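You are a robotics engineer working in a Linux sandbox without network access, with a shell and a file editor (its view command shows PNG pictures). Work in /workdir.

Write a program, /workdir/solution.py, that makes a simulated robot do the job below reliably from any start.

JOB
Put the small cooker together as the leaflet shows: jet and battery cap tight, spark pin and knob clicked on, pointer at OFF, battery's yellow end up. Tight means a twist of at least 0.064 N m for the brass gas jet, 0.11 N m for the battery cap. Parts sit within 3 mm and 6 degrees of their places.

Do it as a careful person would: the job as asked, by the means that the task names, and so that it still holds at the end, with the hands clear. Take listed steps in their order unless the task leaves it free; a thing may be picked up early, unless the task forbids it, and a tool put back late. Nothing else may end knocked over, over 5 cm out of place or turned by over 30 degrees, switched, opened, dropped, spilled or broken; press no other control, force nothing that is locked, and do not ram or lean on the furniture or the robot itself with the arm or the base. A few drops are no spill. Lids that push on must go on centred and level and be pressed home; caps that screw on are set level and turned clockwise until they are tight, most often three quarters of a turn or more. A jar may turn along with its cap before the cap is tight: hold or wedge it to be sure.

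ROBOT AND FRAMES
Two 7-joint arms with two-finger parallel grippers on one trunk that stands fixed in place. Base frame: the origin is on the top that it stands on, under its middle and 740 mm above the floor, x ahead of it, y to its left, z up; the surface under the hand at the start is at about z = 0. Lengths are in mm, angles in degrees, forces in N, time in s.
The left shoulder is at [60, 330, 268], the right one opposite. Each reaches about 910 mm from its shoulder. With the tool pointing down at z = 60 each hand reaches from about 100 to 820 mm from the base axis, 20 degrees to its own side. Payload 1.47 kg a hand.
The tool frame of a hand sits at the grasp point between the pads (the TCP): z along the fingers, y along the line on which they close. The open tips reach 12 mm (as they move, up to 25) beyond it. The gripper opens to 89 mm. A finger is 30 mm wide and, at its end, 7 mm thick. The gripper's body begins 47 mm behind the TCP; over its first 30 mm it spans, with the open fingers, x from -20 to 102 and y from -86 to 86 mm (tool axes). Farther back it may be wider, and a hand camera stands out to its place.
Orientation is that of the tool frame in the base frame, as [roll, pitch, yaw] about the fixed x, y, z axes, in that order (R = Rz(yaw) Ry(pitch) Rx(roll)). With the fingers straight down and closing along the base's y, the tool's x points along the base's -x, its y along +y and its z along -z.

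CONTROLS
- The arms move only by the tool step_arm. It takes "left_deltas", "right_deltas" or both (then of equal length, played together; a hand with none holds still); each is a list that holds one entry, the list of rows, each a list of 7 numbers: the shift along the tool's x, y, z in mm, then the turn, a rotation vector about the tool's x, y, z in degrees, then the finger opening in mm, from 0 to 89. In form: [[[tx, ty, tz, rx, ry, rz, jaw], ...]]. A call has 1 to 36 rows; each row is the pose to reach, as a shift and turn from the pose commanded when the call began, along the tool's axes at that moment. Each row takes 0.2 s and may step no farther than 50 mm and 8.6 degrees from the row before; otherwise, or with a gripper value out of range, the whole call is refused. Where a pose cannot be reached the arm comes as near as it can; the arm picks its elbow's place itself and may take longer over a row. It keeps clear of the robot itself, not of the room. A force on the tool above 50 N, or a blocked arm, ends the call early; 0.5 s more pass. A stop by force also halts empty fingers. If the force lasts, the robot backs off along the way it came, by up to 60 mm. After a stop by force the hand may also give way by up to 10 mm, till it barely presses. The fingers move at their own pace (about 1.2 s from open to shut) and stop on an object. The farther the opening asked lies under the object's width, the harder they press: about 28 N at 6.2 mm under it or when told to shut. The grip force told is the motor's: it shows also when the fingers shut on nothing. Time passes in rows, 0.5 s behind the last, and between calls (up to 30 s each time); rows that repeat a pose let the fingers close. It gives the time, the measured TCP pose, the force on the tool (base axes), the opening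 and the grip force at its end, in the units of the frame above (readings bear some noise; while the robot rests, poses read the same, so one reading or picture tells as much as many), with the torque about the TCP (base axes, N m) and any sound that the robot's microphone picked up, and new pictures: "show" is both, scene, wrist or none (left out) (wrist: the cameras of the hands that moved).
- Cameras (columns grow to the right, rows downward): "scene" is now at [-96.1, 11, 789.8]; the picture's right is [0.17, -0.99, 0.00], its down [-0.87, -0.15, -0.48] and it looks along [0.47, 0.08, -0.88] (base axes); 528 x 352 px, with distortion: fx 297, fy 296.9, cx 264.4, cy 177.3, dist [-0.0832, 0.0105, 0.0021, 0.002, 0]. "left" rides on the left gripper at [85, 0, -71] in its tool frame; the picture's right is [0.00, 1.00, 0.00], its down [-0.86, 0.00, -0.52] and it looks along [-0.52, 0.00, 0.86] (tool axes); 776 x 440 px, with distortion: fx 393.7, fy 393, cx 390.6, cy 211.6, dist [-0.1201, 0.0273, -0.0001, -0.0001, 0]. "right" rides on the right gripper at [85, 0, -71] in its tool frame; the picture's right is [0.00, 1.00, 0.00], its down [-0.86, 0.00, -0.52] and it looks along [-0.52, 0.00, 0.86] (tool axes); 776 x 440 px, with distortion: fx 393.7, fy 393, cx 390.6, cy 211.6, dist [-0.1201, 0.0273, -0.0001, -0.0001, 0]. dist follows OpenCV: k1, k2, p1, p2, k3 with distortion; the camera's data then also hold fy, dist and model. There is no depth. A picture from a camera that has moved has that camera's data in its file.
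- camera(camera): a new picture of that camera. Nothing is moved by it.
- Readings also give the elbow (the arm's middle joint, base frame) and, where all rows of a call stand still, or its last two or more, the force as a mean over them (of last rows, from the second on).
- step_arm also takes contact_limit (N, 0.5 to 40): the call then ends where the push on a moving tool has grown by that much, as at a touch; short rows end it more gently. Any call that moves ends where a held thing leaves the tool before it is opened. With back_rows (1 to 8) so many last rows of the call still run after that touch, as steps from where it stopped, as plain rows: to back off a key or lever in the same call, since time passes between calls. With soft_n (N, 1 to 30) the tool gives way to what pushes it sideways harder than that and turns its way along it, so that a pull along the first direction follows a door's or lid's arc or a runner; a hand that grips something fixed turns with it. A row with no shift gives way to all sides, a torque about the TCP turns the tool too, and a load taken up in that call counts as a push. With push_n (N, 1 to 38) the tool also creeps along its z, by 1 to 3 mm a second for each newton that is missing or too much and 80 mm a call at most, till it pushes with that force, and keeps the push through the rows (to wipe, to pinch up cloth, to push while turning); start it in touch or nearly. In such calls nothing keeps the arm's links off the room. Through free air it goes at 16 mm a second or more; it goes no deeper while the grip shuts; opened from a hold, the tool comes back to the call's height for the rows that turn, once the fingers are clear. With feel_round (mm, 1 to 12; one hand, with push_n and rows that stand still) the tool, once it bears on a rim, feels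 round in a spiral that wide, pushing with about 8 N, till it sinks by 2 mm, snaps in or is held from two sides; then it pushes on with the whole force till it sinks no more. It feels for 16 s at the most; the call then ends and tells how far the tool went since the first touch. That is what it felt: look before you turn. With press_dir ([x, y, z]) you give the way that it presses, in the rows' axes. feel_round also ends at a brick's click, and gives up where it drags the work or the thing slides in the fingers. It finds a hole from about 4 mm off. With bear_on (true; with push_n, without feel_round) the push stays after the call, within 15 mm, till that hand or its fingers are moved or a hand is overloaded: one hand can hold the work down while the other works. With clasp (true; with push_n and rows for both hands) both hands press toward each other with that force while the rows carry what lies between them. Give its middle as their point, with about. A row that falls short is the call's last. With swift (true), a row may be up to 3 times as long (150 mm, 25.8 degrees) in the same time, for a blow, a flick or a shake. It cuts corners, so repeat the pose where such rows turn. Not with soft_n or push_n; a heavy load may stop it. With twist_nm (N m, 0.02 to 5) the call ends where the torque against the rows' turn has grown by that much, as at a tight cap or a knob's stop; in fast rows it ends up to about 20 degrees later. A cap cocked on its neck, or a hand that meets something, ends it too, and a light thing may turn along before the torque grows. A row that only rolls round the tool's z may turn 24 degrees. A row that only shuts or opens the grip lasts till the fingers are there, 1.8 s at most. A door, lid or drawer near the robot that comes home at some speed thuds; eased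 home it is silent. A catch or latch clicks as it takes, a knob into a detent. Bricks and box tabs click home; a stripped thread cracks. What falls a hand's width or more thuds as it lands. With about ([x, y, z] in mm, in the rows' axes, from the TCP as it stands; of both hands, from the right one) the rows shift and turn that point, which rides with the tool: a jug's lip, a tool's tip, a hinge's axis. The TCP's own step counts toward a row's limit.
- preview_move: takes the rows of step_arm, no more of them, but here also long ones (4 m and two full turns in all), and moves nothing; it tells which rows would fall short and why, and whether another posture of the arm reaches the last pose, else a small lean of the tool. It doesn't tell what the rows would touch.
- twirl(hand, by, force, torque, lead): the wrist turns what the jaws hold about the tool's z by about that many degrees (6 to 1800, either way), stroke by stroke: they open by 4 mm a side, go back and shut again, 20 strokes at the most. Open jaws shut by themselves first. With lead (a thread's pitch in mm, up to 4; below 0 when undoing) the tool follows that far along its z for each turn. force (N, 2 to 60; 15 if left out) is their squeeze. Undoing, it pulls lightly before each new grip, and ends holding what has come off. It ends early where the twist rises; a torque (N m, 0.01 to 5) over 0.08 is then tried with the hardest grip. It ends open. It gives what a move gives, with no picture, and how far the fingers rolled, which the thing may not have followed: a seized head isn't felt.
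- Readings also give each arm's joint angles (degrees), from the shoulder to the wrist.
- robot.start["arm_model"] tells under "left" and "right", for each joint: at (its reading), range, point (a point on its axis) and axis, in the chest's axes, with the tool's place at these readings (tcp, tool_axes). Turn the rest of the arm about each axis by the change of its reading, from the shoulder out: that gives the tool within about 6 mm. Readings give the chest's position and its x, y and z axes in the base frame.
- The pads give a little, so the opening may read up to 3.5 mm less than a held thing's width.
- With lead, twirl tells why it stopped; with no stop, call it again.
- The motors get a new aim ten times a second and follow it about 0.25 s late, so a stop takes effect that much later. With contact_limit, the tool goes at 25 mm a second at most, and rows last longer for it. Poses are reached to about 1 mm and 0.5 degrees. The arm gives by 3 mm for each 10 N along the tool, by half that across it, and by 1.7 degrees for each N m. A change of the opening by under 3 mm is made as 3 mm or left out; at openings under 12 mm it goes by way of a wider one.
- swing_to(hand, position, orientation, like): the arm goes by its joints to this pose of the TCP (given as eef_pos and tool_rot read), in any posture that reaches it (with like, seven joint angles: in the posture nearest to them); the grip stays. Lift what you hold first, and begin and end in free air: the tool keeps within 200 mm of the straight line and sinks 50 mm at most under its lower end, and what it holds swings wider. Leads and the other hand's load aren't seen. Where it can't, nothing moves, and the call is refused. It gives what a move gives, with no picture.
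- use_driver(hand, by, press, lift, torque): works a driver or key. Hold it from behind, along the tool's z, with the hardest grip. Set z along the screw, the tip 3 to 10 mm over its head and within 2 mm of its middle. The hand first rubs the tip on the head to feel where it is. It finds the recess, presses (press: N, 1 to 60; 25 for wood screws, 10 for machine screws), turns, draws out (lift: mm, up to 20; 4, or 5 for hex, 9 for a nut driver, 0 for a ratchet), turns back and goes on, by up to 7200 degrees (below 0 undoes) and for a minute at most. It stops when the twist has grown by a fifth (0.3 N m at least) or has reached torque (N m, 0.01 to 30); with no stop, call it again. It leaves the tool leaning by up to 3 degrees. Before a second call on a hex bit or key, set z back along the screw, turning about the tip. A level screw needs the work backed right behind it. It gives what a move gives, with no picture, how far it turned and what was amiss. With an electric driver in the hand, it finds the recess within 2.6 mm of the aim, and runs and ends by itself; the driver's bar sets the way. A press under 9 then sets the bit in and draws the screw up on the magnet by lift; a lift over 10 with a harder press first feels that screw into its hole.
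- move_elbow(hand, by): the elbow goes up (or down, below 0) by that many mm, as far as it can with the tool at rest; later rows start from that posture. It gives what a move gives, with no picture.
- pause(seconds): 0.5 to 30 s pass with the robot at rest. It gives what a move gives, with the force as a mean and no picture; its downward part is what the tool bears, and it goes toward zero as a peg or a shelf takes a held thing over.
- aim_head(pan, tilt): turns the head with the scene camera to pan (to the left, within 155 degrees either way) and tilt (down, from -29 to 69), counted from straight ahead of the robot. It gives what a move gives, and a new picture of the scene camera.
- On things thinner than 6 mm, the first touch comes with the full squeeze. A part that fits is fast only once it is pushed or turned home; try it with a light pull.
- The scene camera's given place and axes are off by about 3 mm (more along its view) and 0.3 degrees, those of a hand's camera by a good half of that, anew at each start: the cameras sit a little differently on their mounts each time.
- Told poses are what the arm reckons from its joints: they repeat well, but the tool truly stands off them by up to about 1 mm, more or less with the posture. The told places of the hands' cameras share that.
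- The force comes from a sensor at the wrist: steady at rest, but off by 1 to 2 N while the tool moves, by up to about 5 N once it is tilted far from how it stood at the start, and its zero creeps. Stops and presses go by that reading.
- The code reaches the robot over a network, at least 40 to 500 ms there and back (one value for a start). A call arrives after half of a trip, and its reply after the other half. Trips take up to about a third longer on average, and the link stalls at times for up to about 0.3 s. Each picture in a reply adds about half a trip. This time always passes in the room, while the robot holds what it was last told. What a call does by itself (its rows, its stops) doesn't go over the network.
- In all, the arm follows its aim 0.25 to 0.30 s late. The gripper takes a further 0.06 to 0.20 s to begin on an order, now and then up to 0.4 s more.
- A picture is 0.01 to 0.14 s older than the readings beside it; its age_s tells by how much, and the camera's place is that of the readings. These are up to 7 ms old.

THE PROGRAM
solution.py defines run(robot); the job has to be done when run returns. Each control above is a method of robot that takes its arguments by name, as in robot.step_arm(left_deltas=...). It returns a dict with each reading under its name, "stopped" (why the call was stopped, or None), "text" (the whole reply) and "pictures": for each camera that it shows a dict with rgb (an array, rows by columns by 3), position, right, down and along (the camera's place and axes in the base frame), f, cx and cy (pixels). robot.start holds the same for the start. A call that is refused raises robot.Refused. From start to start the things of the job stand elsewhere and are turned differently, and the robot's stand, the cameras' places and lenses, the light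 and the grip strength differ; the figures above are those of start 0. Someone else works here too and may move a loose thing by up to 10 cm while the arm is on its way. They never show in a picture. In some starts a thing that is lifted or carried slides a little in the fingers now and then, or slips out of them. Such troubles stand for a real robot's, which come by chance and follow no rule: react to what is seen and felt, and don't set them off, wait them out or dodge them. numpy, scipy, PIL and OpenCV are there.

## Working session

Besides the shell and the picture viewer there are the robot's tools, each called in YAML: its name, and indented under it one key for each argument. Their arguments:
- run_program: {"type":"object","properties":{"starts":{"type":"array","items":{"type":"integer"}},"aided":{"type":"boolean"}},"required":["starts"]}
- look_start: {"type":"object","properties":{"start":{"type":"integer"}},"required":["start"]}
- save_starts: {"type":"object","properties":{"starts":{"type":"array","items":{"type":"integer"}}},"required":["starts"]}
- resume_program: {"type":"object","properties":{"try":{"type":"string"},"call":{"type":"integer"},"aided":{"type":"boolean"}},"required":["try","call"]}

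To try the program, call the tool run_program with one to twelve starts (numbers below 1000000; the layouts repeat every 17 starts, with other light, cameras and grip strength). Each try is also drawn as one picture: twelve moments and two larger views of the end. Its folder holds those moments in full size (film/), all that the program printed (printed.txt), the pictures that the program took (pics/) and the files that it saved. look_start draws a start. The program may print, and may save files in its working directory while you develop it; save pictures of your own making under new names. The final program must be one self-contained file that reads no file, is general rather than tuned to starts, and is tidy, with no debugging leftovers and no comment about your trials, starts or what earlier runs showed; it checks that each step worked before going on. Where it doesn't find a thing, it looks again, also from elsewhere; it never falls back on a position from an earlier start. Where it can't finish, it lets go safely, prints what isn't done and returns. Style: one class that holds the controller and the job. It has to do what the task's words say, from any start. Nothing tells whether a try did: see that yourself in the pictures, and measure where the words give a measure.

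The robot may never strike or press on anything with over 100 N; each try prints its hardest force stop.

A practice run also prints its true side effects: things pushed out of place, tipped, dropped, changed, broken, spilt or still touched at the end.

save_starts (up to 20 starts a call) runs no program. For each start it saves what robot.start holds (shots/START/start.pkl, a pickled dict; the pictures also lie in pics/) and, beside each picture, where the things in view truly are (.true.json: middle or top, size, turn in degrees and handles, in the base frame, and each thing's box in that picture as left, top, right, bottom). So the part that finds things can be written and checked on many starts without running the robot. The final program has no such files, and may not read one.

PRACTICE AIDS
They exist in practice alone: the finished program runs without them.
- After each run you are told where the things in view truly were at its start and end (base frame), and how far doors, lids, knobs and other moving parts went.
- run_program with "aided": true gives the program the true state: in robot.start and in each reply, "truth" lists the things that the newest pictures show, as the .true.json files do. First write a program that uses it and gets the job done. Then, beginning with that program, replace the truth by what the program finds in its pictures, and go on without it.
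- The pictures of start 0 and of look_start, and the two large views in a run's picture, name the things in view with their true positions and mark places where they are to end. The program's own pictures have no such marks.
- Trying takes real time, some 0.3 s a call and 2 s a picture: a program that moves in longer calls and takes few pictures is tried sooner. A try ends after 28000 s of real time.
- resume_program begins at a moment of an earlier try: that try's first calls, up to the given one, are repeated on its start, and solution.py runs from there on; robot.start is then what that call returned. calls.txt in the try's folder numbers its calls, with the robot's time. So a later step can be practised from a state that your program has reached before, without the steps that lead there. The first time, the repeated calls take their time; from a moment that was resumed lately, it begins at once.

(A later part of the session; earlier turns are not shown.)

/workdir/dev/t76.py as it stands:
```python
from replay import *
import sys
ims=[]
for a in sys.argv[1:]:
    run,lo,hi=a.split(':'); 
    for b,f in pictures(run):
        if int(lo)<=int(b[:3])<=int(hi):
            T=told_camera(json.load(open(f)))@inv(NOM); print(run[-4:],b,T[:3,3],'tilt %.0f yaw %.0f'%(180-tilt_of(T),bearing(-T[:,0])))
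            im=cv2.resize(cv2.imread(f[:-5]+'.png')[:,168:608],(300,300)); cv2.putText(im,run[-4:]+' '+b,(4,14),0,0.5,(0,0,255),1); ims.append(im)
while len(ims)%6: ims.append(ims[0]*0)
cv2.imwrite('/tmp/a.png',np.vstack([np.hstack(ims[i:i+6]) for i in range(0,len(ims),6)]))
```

```bash
cd /workdir; sed -n 1333,1362p solution.py; sed -n 1549,1681p solution.py; cd dev; python3 t76.py 069_start3464:128:170 069_start3465:175:258
```

```text
    def grip(self, hand, name, hold, margin):
        """Comes down on a part from above it, looking on the way, and grips it; gives its pose in the tool frame."""
        s, views, self.held_width = self.shapes[name], [], self.width(name, hold)
        opening = self.held_width + STEPS[name].play
        self.move(hand, jaw=max(opening, 50), rest=1)
        for stage in range(3):
            views.append(self.look(hand))
            if not self.follow(name, views) or stage == 1 and not self.right_way_up(name, views):
                return None
            tool = self.nearest_tool(hand, turns(self.places[name], s.period), hold)
            if self.crowding(name, tool, hold, margin - 0.7) >= UNFIT:
                return None
            if stage == 0:
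                clear = max(62, self.places[name][2, 3] + s.height + 12) - (tool[2, 3] - tip_reach(self.held_width))
                arrived = self.settle(hand, tool @ pose_of([0, 0, -clear]), jaw=opening)
            elif stage == 1:
                across = tool @ pose_of([0, 0, -clear])
                arrived = norm((across - self.aim[hand])[:3, 3]) < 2 or self.move(hand, across)
                arrived = arrived and self.settle(hand, tool, step=5, contact_limit=6)
                arrived = arrived or norm((tool - self.pose(hand))[:3, 3]) < 1.5
            else:
                arrived = norm((tool - self.pose(hand))[:2, 3]) < 1.2
                arrived = arrived or self.settle(hand, tool, step=2, contact_limit=6)
            if not arrived:
                return None
        x, _, z = (inv(self.pose(hand)) @ tool)[:3, 3]
        self.move(hand, jaw=0, rest=2)
        return pose_of([x, 0, z]) @ hold if self.holds(hand) else None

    def shove(self, name):
    def put_in(self, hand, name, held, taken):
        """Brings a gripped part to its seat and makes it fast; tells whether that felt right."""
        step, zero = STEPS[name], self.support(hand)
        entered = (step.click or step.lead) and norm((taken - self.seat(name))[:3, 3]) < step.entered - step.seated
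        if not entered:
            self.take_up(hand, name, held)
        for _ in range(3):
            if not self.holds(hand) or 'body' not in self.places:
                break
            if not entered:
                held, tool = self.line_up(hand, name, held)
                zero = self.support(hand)
                entered = tool is not None and self.enter(hand, name, held, tool, zero)
            if entered and (not step.click or self.click_on(hand, step, zero)):
                self.note(name, self.pose(hand) @ held)
                if step.lead:
                    return self.screw_on(hand, step, held)
                if not step.click:
                    self.bed_down(hand, name, held)
                return True
            entered = False
            self.lift(hand, max(0, CARRY - (self.pose(hand) @ held)[2, 3]), step=10)
        if self.holds(hand):
            self.set_down(hand, name, held, turns(taken, SHAPES[name].period))
        self.leave(hand, name, held)
        return False

    def perched(self, name, views):
        """The best rating of a flat part among the placements in which one side of it hangs on its seat's rim."""
        s, step, seat, others = SHAPES[name], STEPS[name], self.seat(name), self.around(name)
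        lean = min(7, np.degrees((step.rim - step.seated) / s.radius / 2))
        tipped = [pose_of([0, aside, 0.9 * s.radius * np.radians(lean)], turn(0, lean)) for aside in (0, -2.5)]
        fits = [refine(s, seat @ spun(yaw) @ T @ spun(-yaw), views, others, 2, tilt=lean / 3)
                for T in tipped for yaw in range(0, 360, 45)]
        return max((rating(s, T, views, others) for T in fits if T[2, 3] > seat[2, 3] + 1.5), default=0)

    def at_home(self, name, views, slack):
        """A part's pose in the body's frame if views show it in its place; else None.

        Loose and flat parts are judged more strictly, less so as slack (0 to 1) allows for the views' error."""
        s, step, seat, others = SHAPES[name], STEPS[name], self.seat(name), self.around(name)
        fits = [refine(s, seat @ spun(yaw), views, others, off, 0.7)
                for yaw in (s.yaws if name == 'jet' else [0]) for off in (2, 3)]
        rate, T = max(((rating(s, T, views, others), T) for T in fits), key=lambda f: f[0])
        leaning = refine(s, T, views, others, 3, rise=3, tilt=6)
        flat, off = s.height < s.radius, inv(seat) @ T
        askew = (tilt_of(leaning) > 4 and rating(s, leaning, views, others) > rate + 0.1
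                 or flat and self.perched(name, views) > rate + 0.1 * slack)
        astray = norm(off[:2, 3]) > 3.7 - 1.4 * flat * (1 - slack) or abs(off[2, 3]) > 2.3
        turned = name in ('knob', 'pot stand') and abs(bearing(off[:, 0])) > 4.5
        unlike = rate < LEAST_RATING[name] - 0.05 - 0.12 * (1 if step.click or step.lead else slack)
        if askew or astray or turned or unlike:
            return None
        return step.seat @ pose_of(at_height(off[:3, 3], 0), off[:3, :3])

    def count_in(self, name, T):
        """From now on a part belongs to the body."""
        body, piece = self.shapes['body'], placed_piece(SHAPES[name], T)
        del self.places[name]
        self.done[name], self.shapes['body'] = T, shape(piece, placed_piece(body, np.eye(4)), period=360)
        if name != 'drip ring':
            self.shapes['body'].core = body.core

    def checks_out(self, name, views, slack):
        """Counts a part in if views show it in its place; tells whether they do."""
        T = self.at_home(name, views, slack) if views else None
        if T is not None:
            self.count_in(name, T)
        return T is not None

    def assemble(self, name):
        """One step of the leaflet, tried until the part is seen to be in its place and felt to be fast there."""
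        step, margin, self.barred, until = STEPS[name], 0.8, [], self.state['t'] + STEP_TIME
        fast = stuck = False
        for slack in np.minimum(np.arange(12) / 6, 1):
            if self.state['t'] > until:
                break
            self.seek('body')
            self.seek(name)
            seat = self.seat(name)[:3, 3]
            at_seat = norm(self.places[name][:3, 3] - seat) < 8
            if at_seat and fast and self.checks_out(name, self.look_at(seat), slack):
                return
            plan, aside = self.next_move(name, margin - 1.3 * at_seat)
            if plan is None:
                if stuck:
                    self.shove(name)
                margin, stuck, self.barred = 0.3, True, []
                del self.places[name]
                continue
            hand, hold, ways = plan
            opening = self.width(name, hold) + step.play
            self.make_room(hand, [self.places[name][1, 3], seat[1]])
            held = self.grip(hand, name, hold, margin - 1.3 * at_seat) if self.go(hand, ways) else None
            self.handled.add(name)
            if held is None:
                if self.state['stopped']:
                    margin, stuck = margin + 1.5, True
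                self.withdraw(hand, opening)
                continue
            taken, fast = self.places.pop(name), False
            if aside is not None:
                self.withdraw(self.put_aside(hand, name, held, aside), opening)
                continue
            fast = self.put_in(hand, name, held, taken)
            self.withdraw(hand, opening)
            self.move(hand, jaw=OPEN, rest=1)
            views = [self.look(hand)]
            if fast and self.checks_out(name, views, slack):
                return
            self.follow(name, views)
        raise RuntimeError('the %s would not go into its place' % name)

    def work(self):
        """The whole job; it ends with both hands empty and clear of the cooker."""
        try:
            self.survey()
            for name in STEPS:
                self.assemble(name)
        except (RuntimeError, ValueError, self.robot.Refused) as trouble:
            print('Stopped: %s. Not done: %s.' % (trouble, ', '.join(name for name in STEPS if name not in self.done)))
        for hand in HANDS:
            if self.jaw[hand] == 0:
                self.lower(hand)
                self.withdraw(hand, self.held_width + 9)
        for hand in HANDS:
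            self.withdraw(hand)
            self.move(hand, jaw=OPEN)
            self.park(hand)


def run(robot):
    Cooker(robot).work()
3464 130_right [ 283.8 -485.9  179.1] tilt 0 yaw 135
3464 133_right [ 466.1 -515.8  178.6] tilt 0 yaw -135
3464 136_right [ 466.4 -565.6  179.1] tilt 0 yaw 135
3464 140_right [ 301.  -537.   167.4] tilt 0 yaw 118
3464 142_right [ 301.1 -537.4   86. ] tilt 0 yaw 119
3464 144_right [ 300.9 -537.4   31.8] tilt 0 yaw 119
3464 151_right [ 356.7 -499.7  167.3] tilt 0 yaw 61
3464 153_right [ 356.5 -499.8   86.7] tilt 0 yaw 60
3464 156_right [ 356.4 -500.    31.1] tilt 0 yaw 60
3464 162_right [ 293.8 -116.1  166.7] tilt 0 yaw 129
3464 165_right [ 294.1 -116.4  115.9] tilt 0 yaw 129
3465 177_right [339.4 106.4 188.9] tilt 0 yaw -173
3465 181_left [ 86.3 642.5 190.4] tilt 0 yaw -173
3465 183_left [ 85.3 642.3  84.1] tilt 0 yaw -173
3465 185_left [ 84.9 642.5  51.5] tilt 0 yaw -173
3465 192_left [ 85.1 642.5 190.9] tilt 0 yaw -173
3465 195_left [ 73.1 739.4 165.2] tilt 0 yaw -158
3465 197_left [ 72.8 739.3  84. ] tilt 0 yaw -158
3465 200_left [ 72.8 739.5  24.9] tilt 0 yaw -158
3465 225_right [ 321.  -219.4  188.9] tilt 0 yaw -68
3465 227_right [ 320.8 -219.4   82.2] tilt 0 yaw -68
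3465 229_right [ 320.5 -219.2   53.2] tilt 0 yaw -68
3465 235_right [365.2 110.  189.5] tilt 0 yaw 22
3465 237_right [366.3 110.1 150.3] tilt 0 yaw 22
3465 245_right [366.3 110.4 189.2] tilt 0 yaw 22
3465 249_right [ 399.6 -193.1  168.5] tilt 0 yaw -8
3465 251_right [ 399.9 -193.1   85.5] tilt 0 yaw -8
3465 254_right [ 399.9 -192.4   32.9] tilt 0 yaw -8
```

View /tmp/a.png

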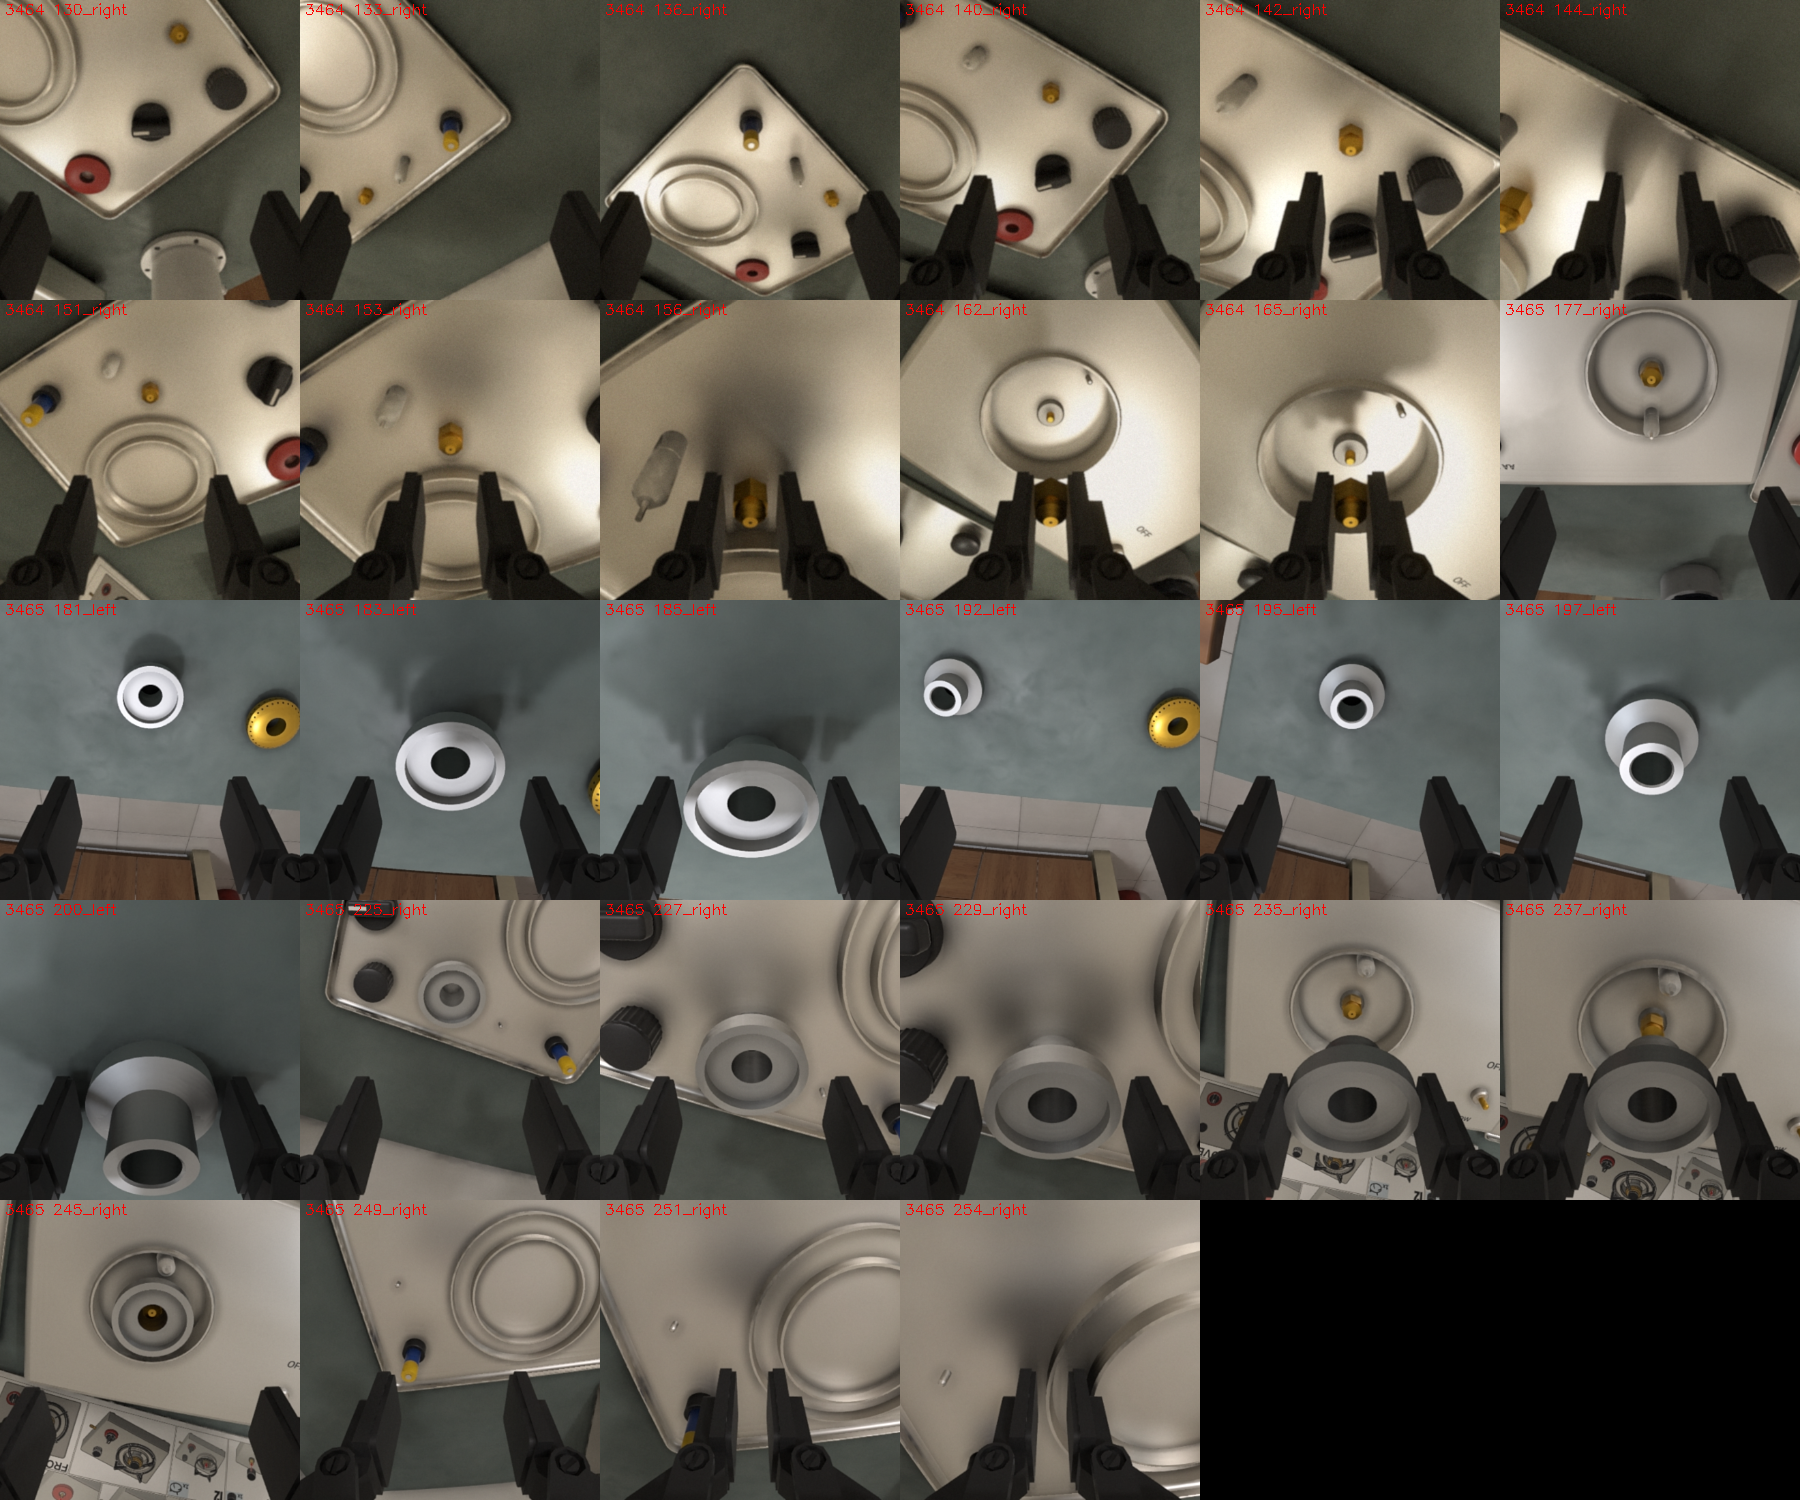

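```bash
cd /workdir/dev; python3 t76.py 069_start3466:294:356 069_start3467:362:429 069_start3468:370:436; sed -n 184,194p ../runs/069_start3465/calls.txt
```

```text
3466 296_left [ 248.8 -256.3  180.9] tilt 0 yaw 84
3466 298_left [ 248.3 -255.7   87.8] tilt 0 yaw 83
3466 300_left [ 248.4 -256.    44.1] tilt 0 yaw 83
3466 306_left [192.4  85.6 189.6] tilt 0 yaw 92
3466 308_left [192.1  86.  155. ] tilt 0 yaw 92
3466 322_left [191.8  86.1 191.9] tilt 0 yaw 92
3466 326_right [ 457.5 -364.   201.4] tilt 0 yaw -134
3466 328_right [ 457.1 -364.7   89.7] tilt 0 yaw -133
3466 330_right [ 457.  -364.7   65.9] tilt 0 yaw -133
3466 337_right [196.  -27.1 201.4] tilt 0 yaw -28
3466 339_right [195.6 -27.  162.8] tilt 0 yaw -28
3466 346_right [195.6 -27.3 189.2] tilt 0 yaw -28
3466 350_right [ 280.4 -353.2  178. ] tilt 12 yaw -179
3466 352_right [ 258.9 -354.2   84.4] tilt 12 yaw -178
3466 354_right [ 250.1 -354.7   41.1] tilt 12 yaw -178
3467 364_right [ 226.6 -354.1  178.5] tilt 0 yaw -110
3467 366_right [ 227.2 -354.2   85.8] tilt 0 yaw -109
3467 368_right [ 227.3 -354.3   42.7] tilt 0 yaw -109
3467 380_right [184.1  29.6 188.2] tilt 0 yaw -80
3467 383_right [183.7  28.7 153.5] tilt 0 yaw -80
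3467 396_right [183.4  28.5 188.9] tilt 0 yaw -80
3467 399_right [ 450.3 -423.6  202.4] tilt 0 yaw 130
3467 401_right [ 450.  -423.8   90.1] tilt 0 yaw 130
3467 404_right [ 449.  -422.    63.7] tilt 3 yaw 130
3467 411_right [203.9 -83.  201.5] tilt 0 yaw -95
3467 413_right [203.5 -83.5 162.2] tilt 0 yaw -95
3467 420_right [202.8 -83.4 188.7] tilt 0 yaw -95
3467 423_right [ 267.9 -436.3  178. ] tilt 12 yaw 145
3467 425_right [ 251.1 -424.4   84.4] tilt 12 yaw 145
3467 427_right [ 243.7 -419.8   41.1] tilt 12 yaw 145
3468 372_right [ 236.1 -258.9  179. ] tilt 0 yaw -142
3468 374_right [ 236.  -258.1   85.9] tilt 0 yaw -142
3468 376_right [ 236.7 -258.4   42.4] tilt 0 yaw -142
3468 388_right [235.5  -2.3 188.3] tilt 0 yaw -177
3468 390_right [234.6  -3.  153.6] tilt 0 yaw -177
3468 404_right [235.   -3.2 189.7] tilt 0 yaw -177
3468 407_right [ 401.  -372.1  201.6] tilt 0 yaw 63
3468 409_right [ 400.6 -371.    89.8] tilt 0 yaw 63
3468 411_right [ 401.2 -371.5   65.8] tilt 0 yaw 63
3468 418_right [341.    1.5 202.1] tilt 0 yaw 93
3468 420_right [341.5   2.3 162.6] tilt 0 yaw 93
3468 427_right [341.4   2.5 189.2] tilt 0 yaw 93
3468 430_right [ 257.1 -308.9  182.4] tilt 22 yaw -162
3468 432_right [ 218.4 -321.3   82.6] tilt 22 yaw -162
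3468 434_right [ 203.5 -327.    42.3] tilt 22 yaw -162
184 434.1 s swing_to
185 435.6 s swing_to
186 436.9 s step_arm
187 441.5 s step_arm
188 443.0 s step_arm
189 444.4 s step_arm
190 446.1 s step_arm
191 448.3 s swing_to
192 449.4 s step_arm
193 449.6 s camera
194 451.7 s step_arm
```

View /tmp/a.png

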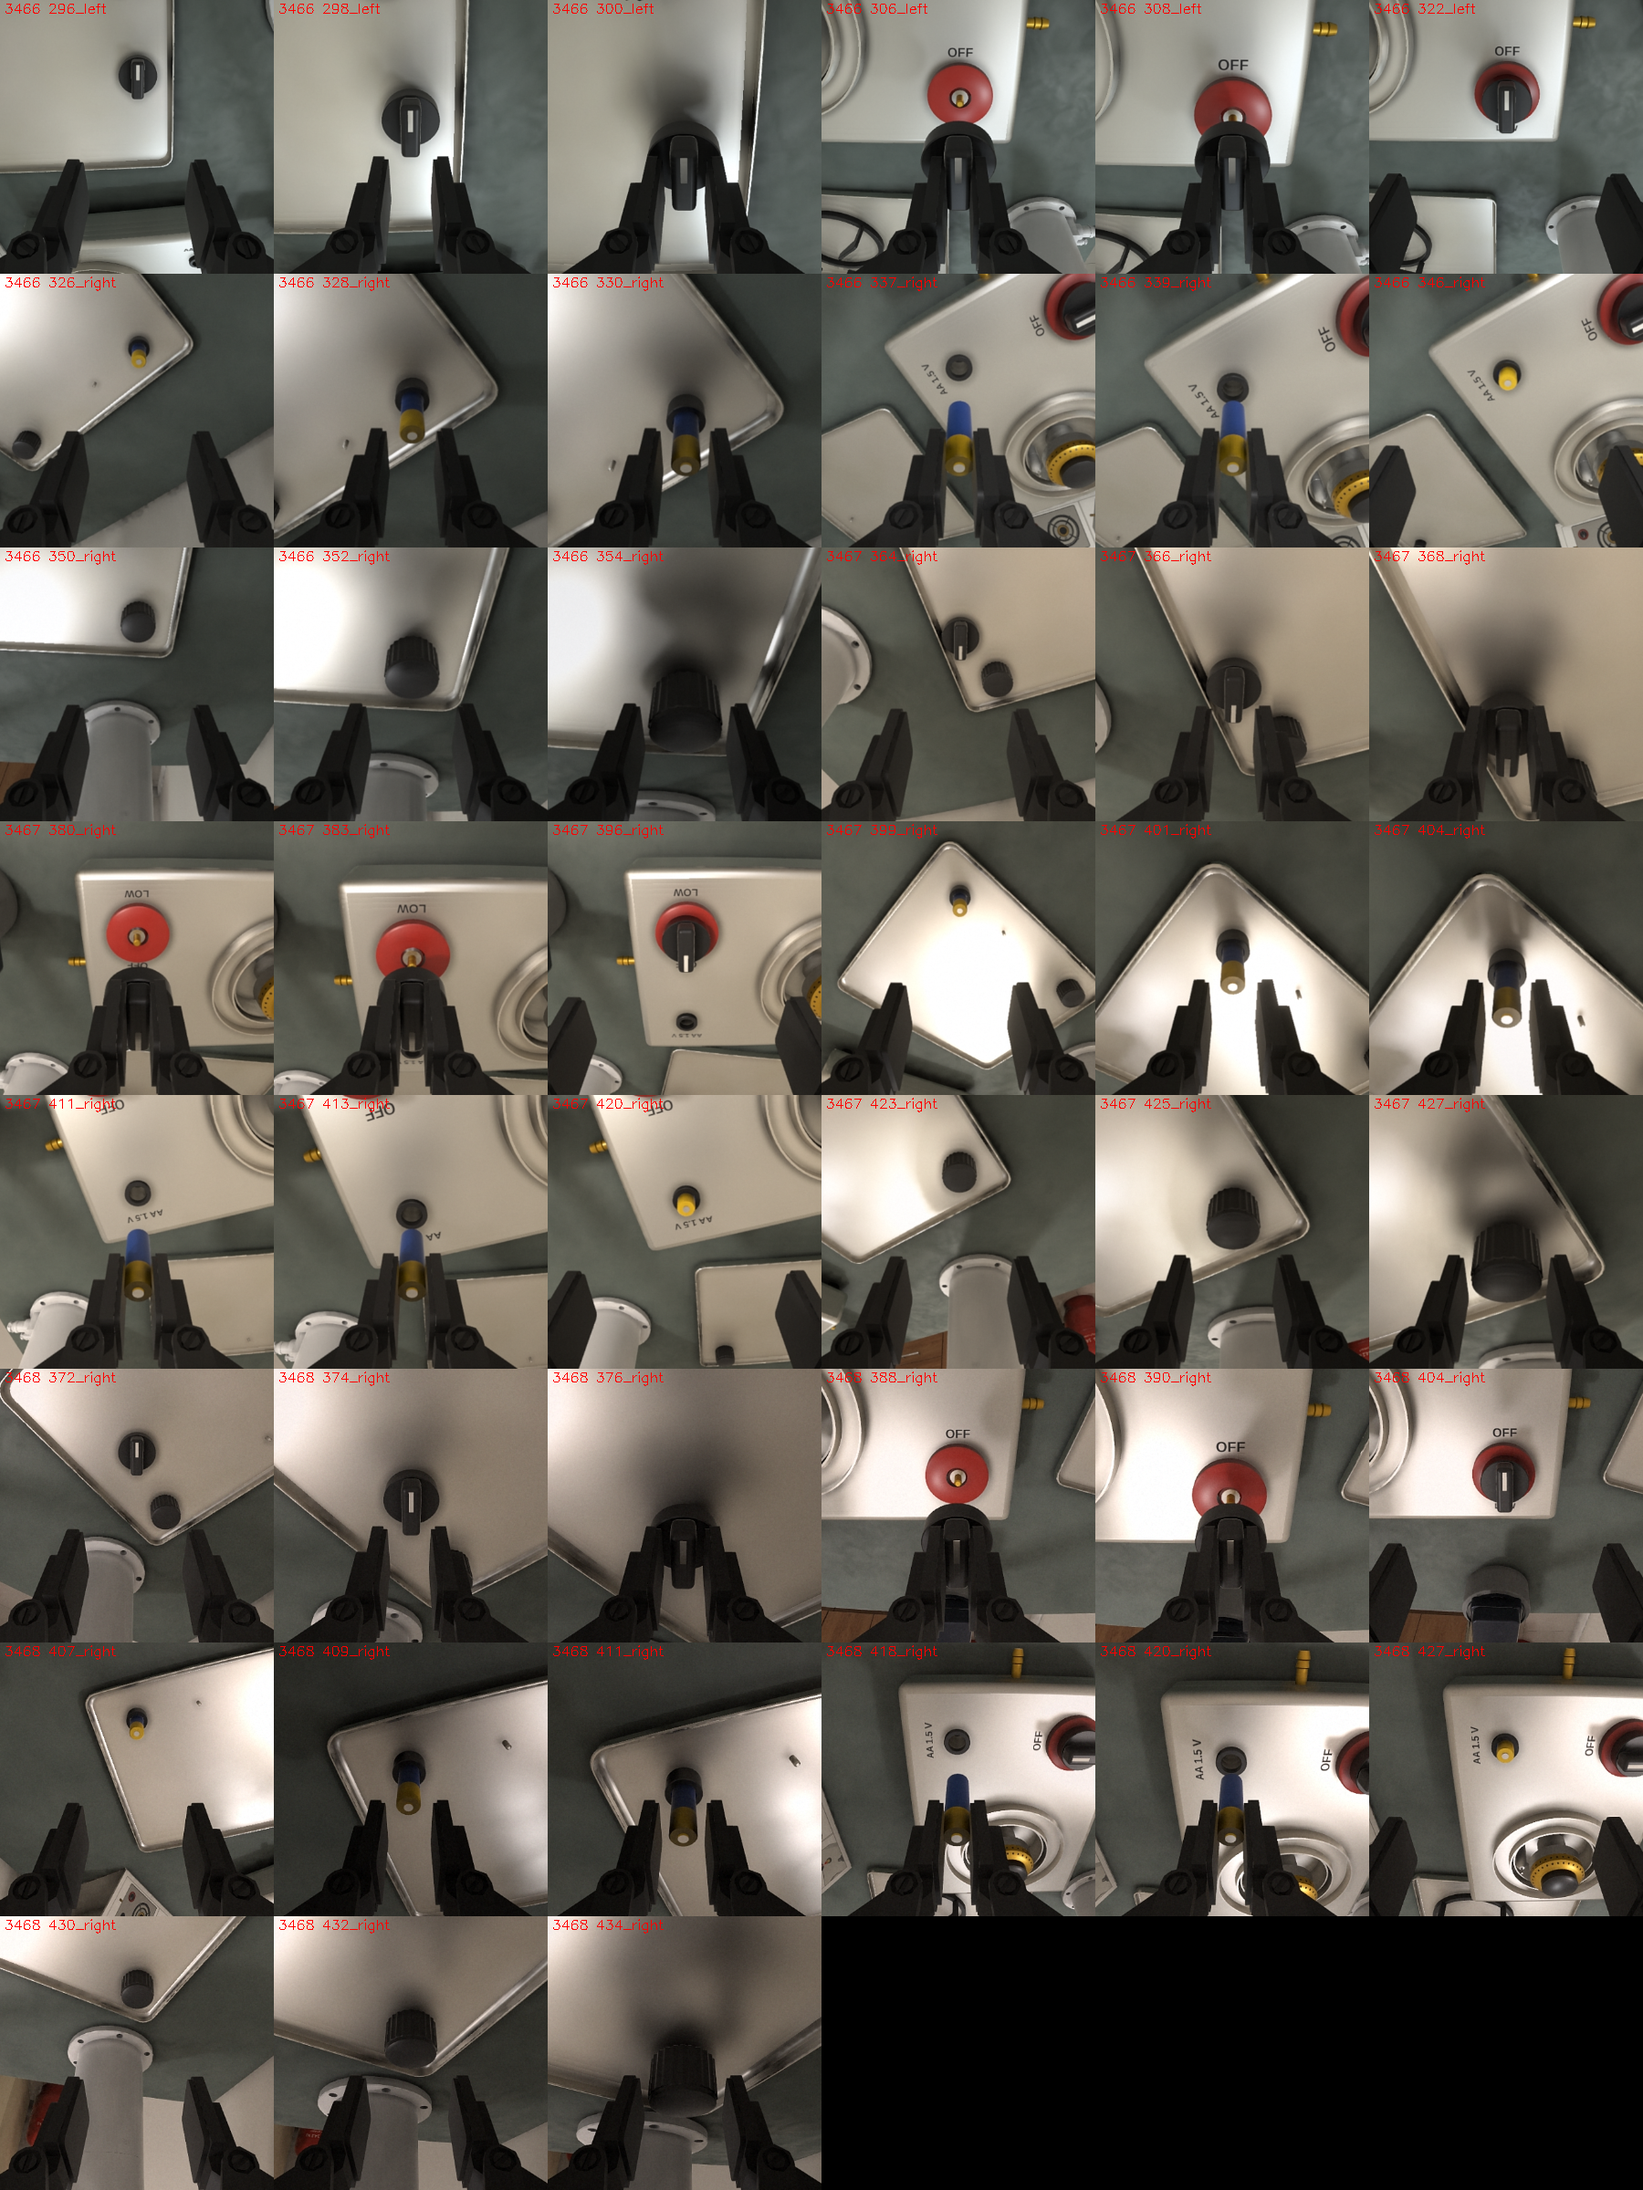

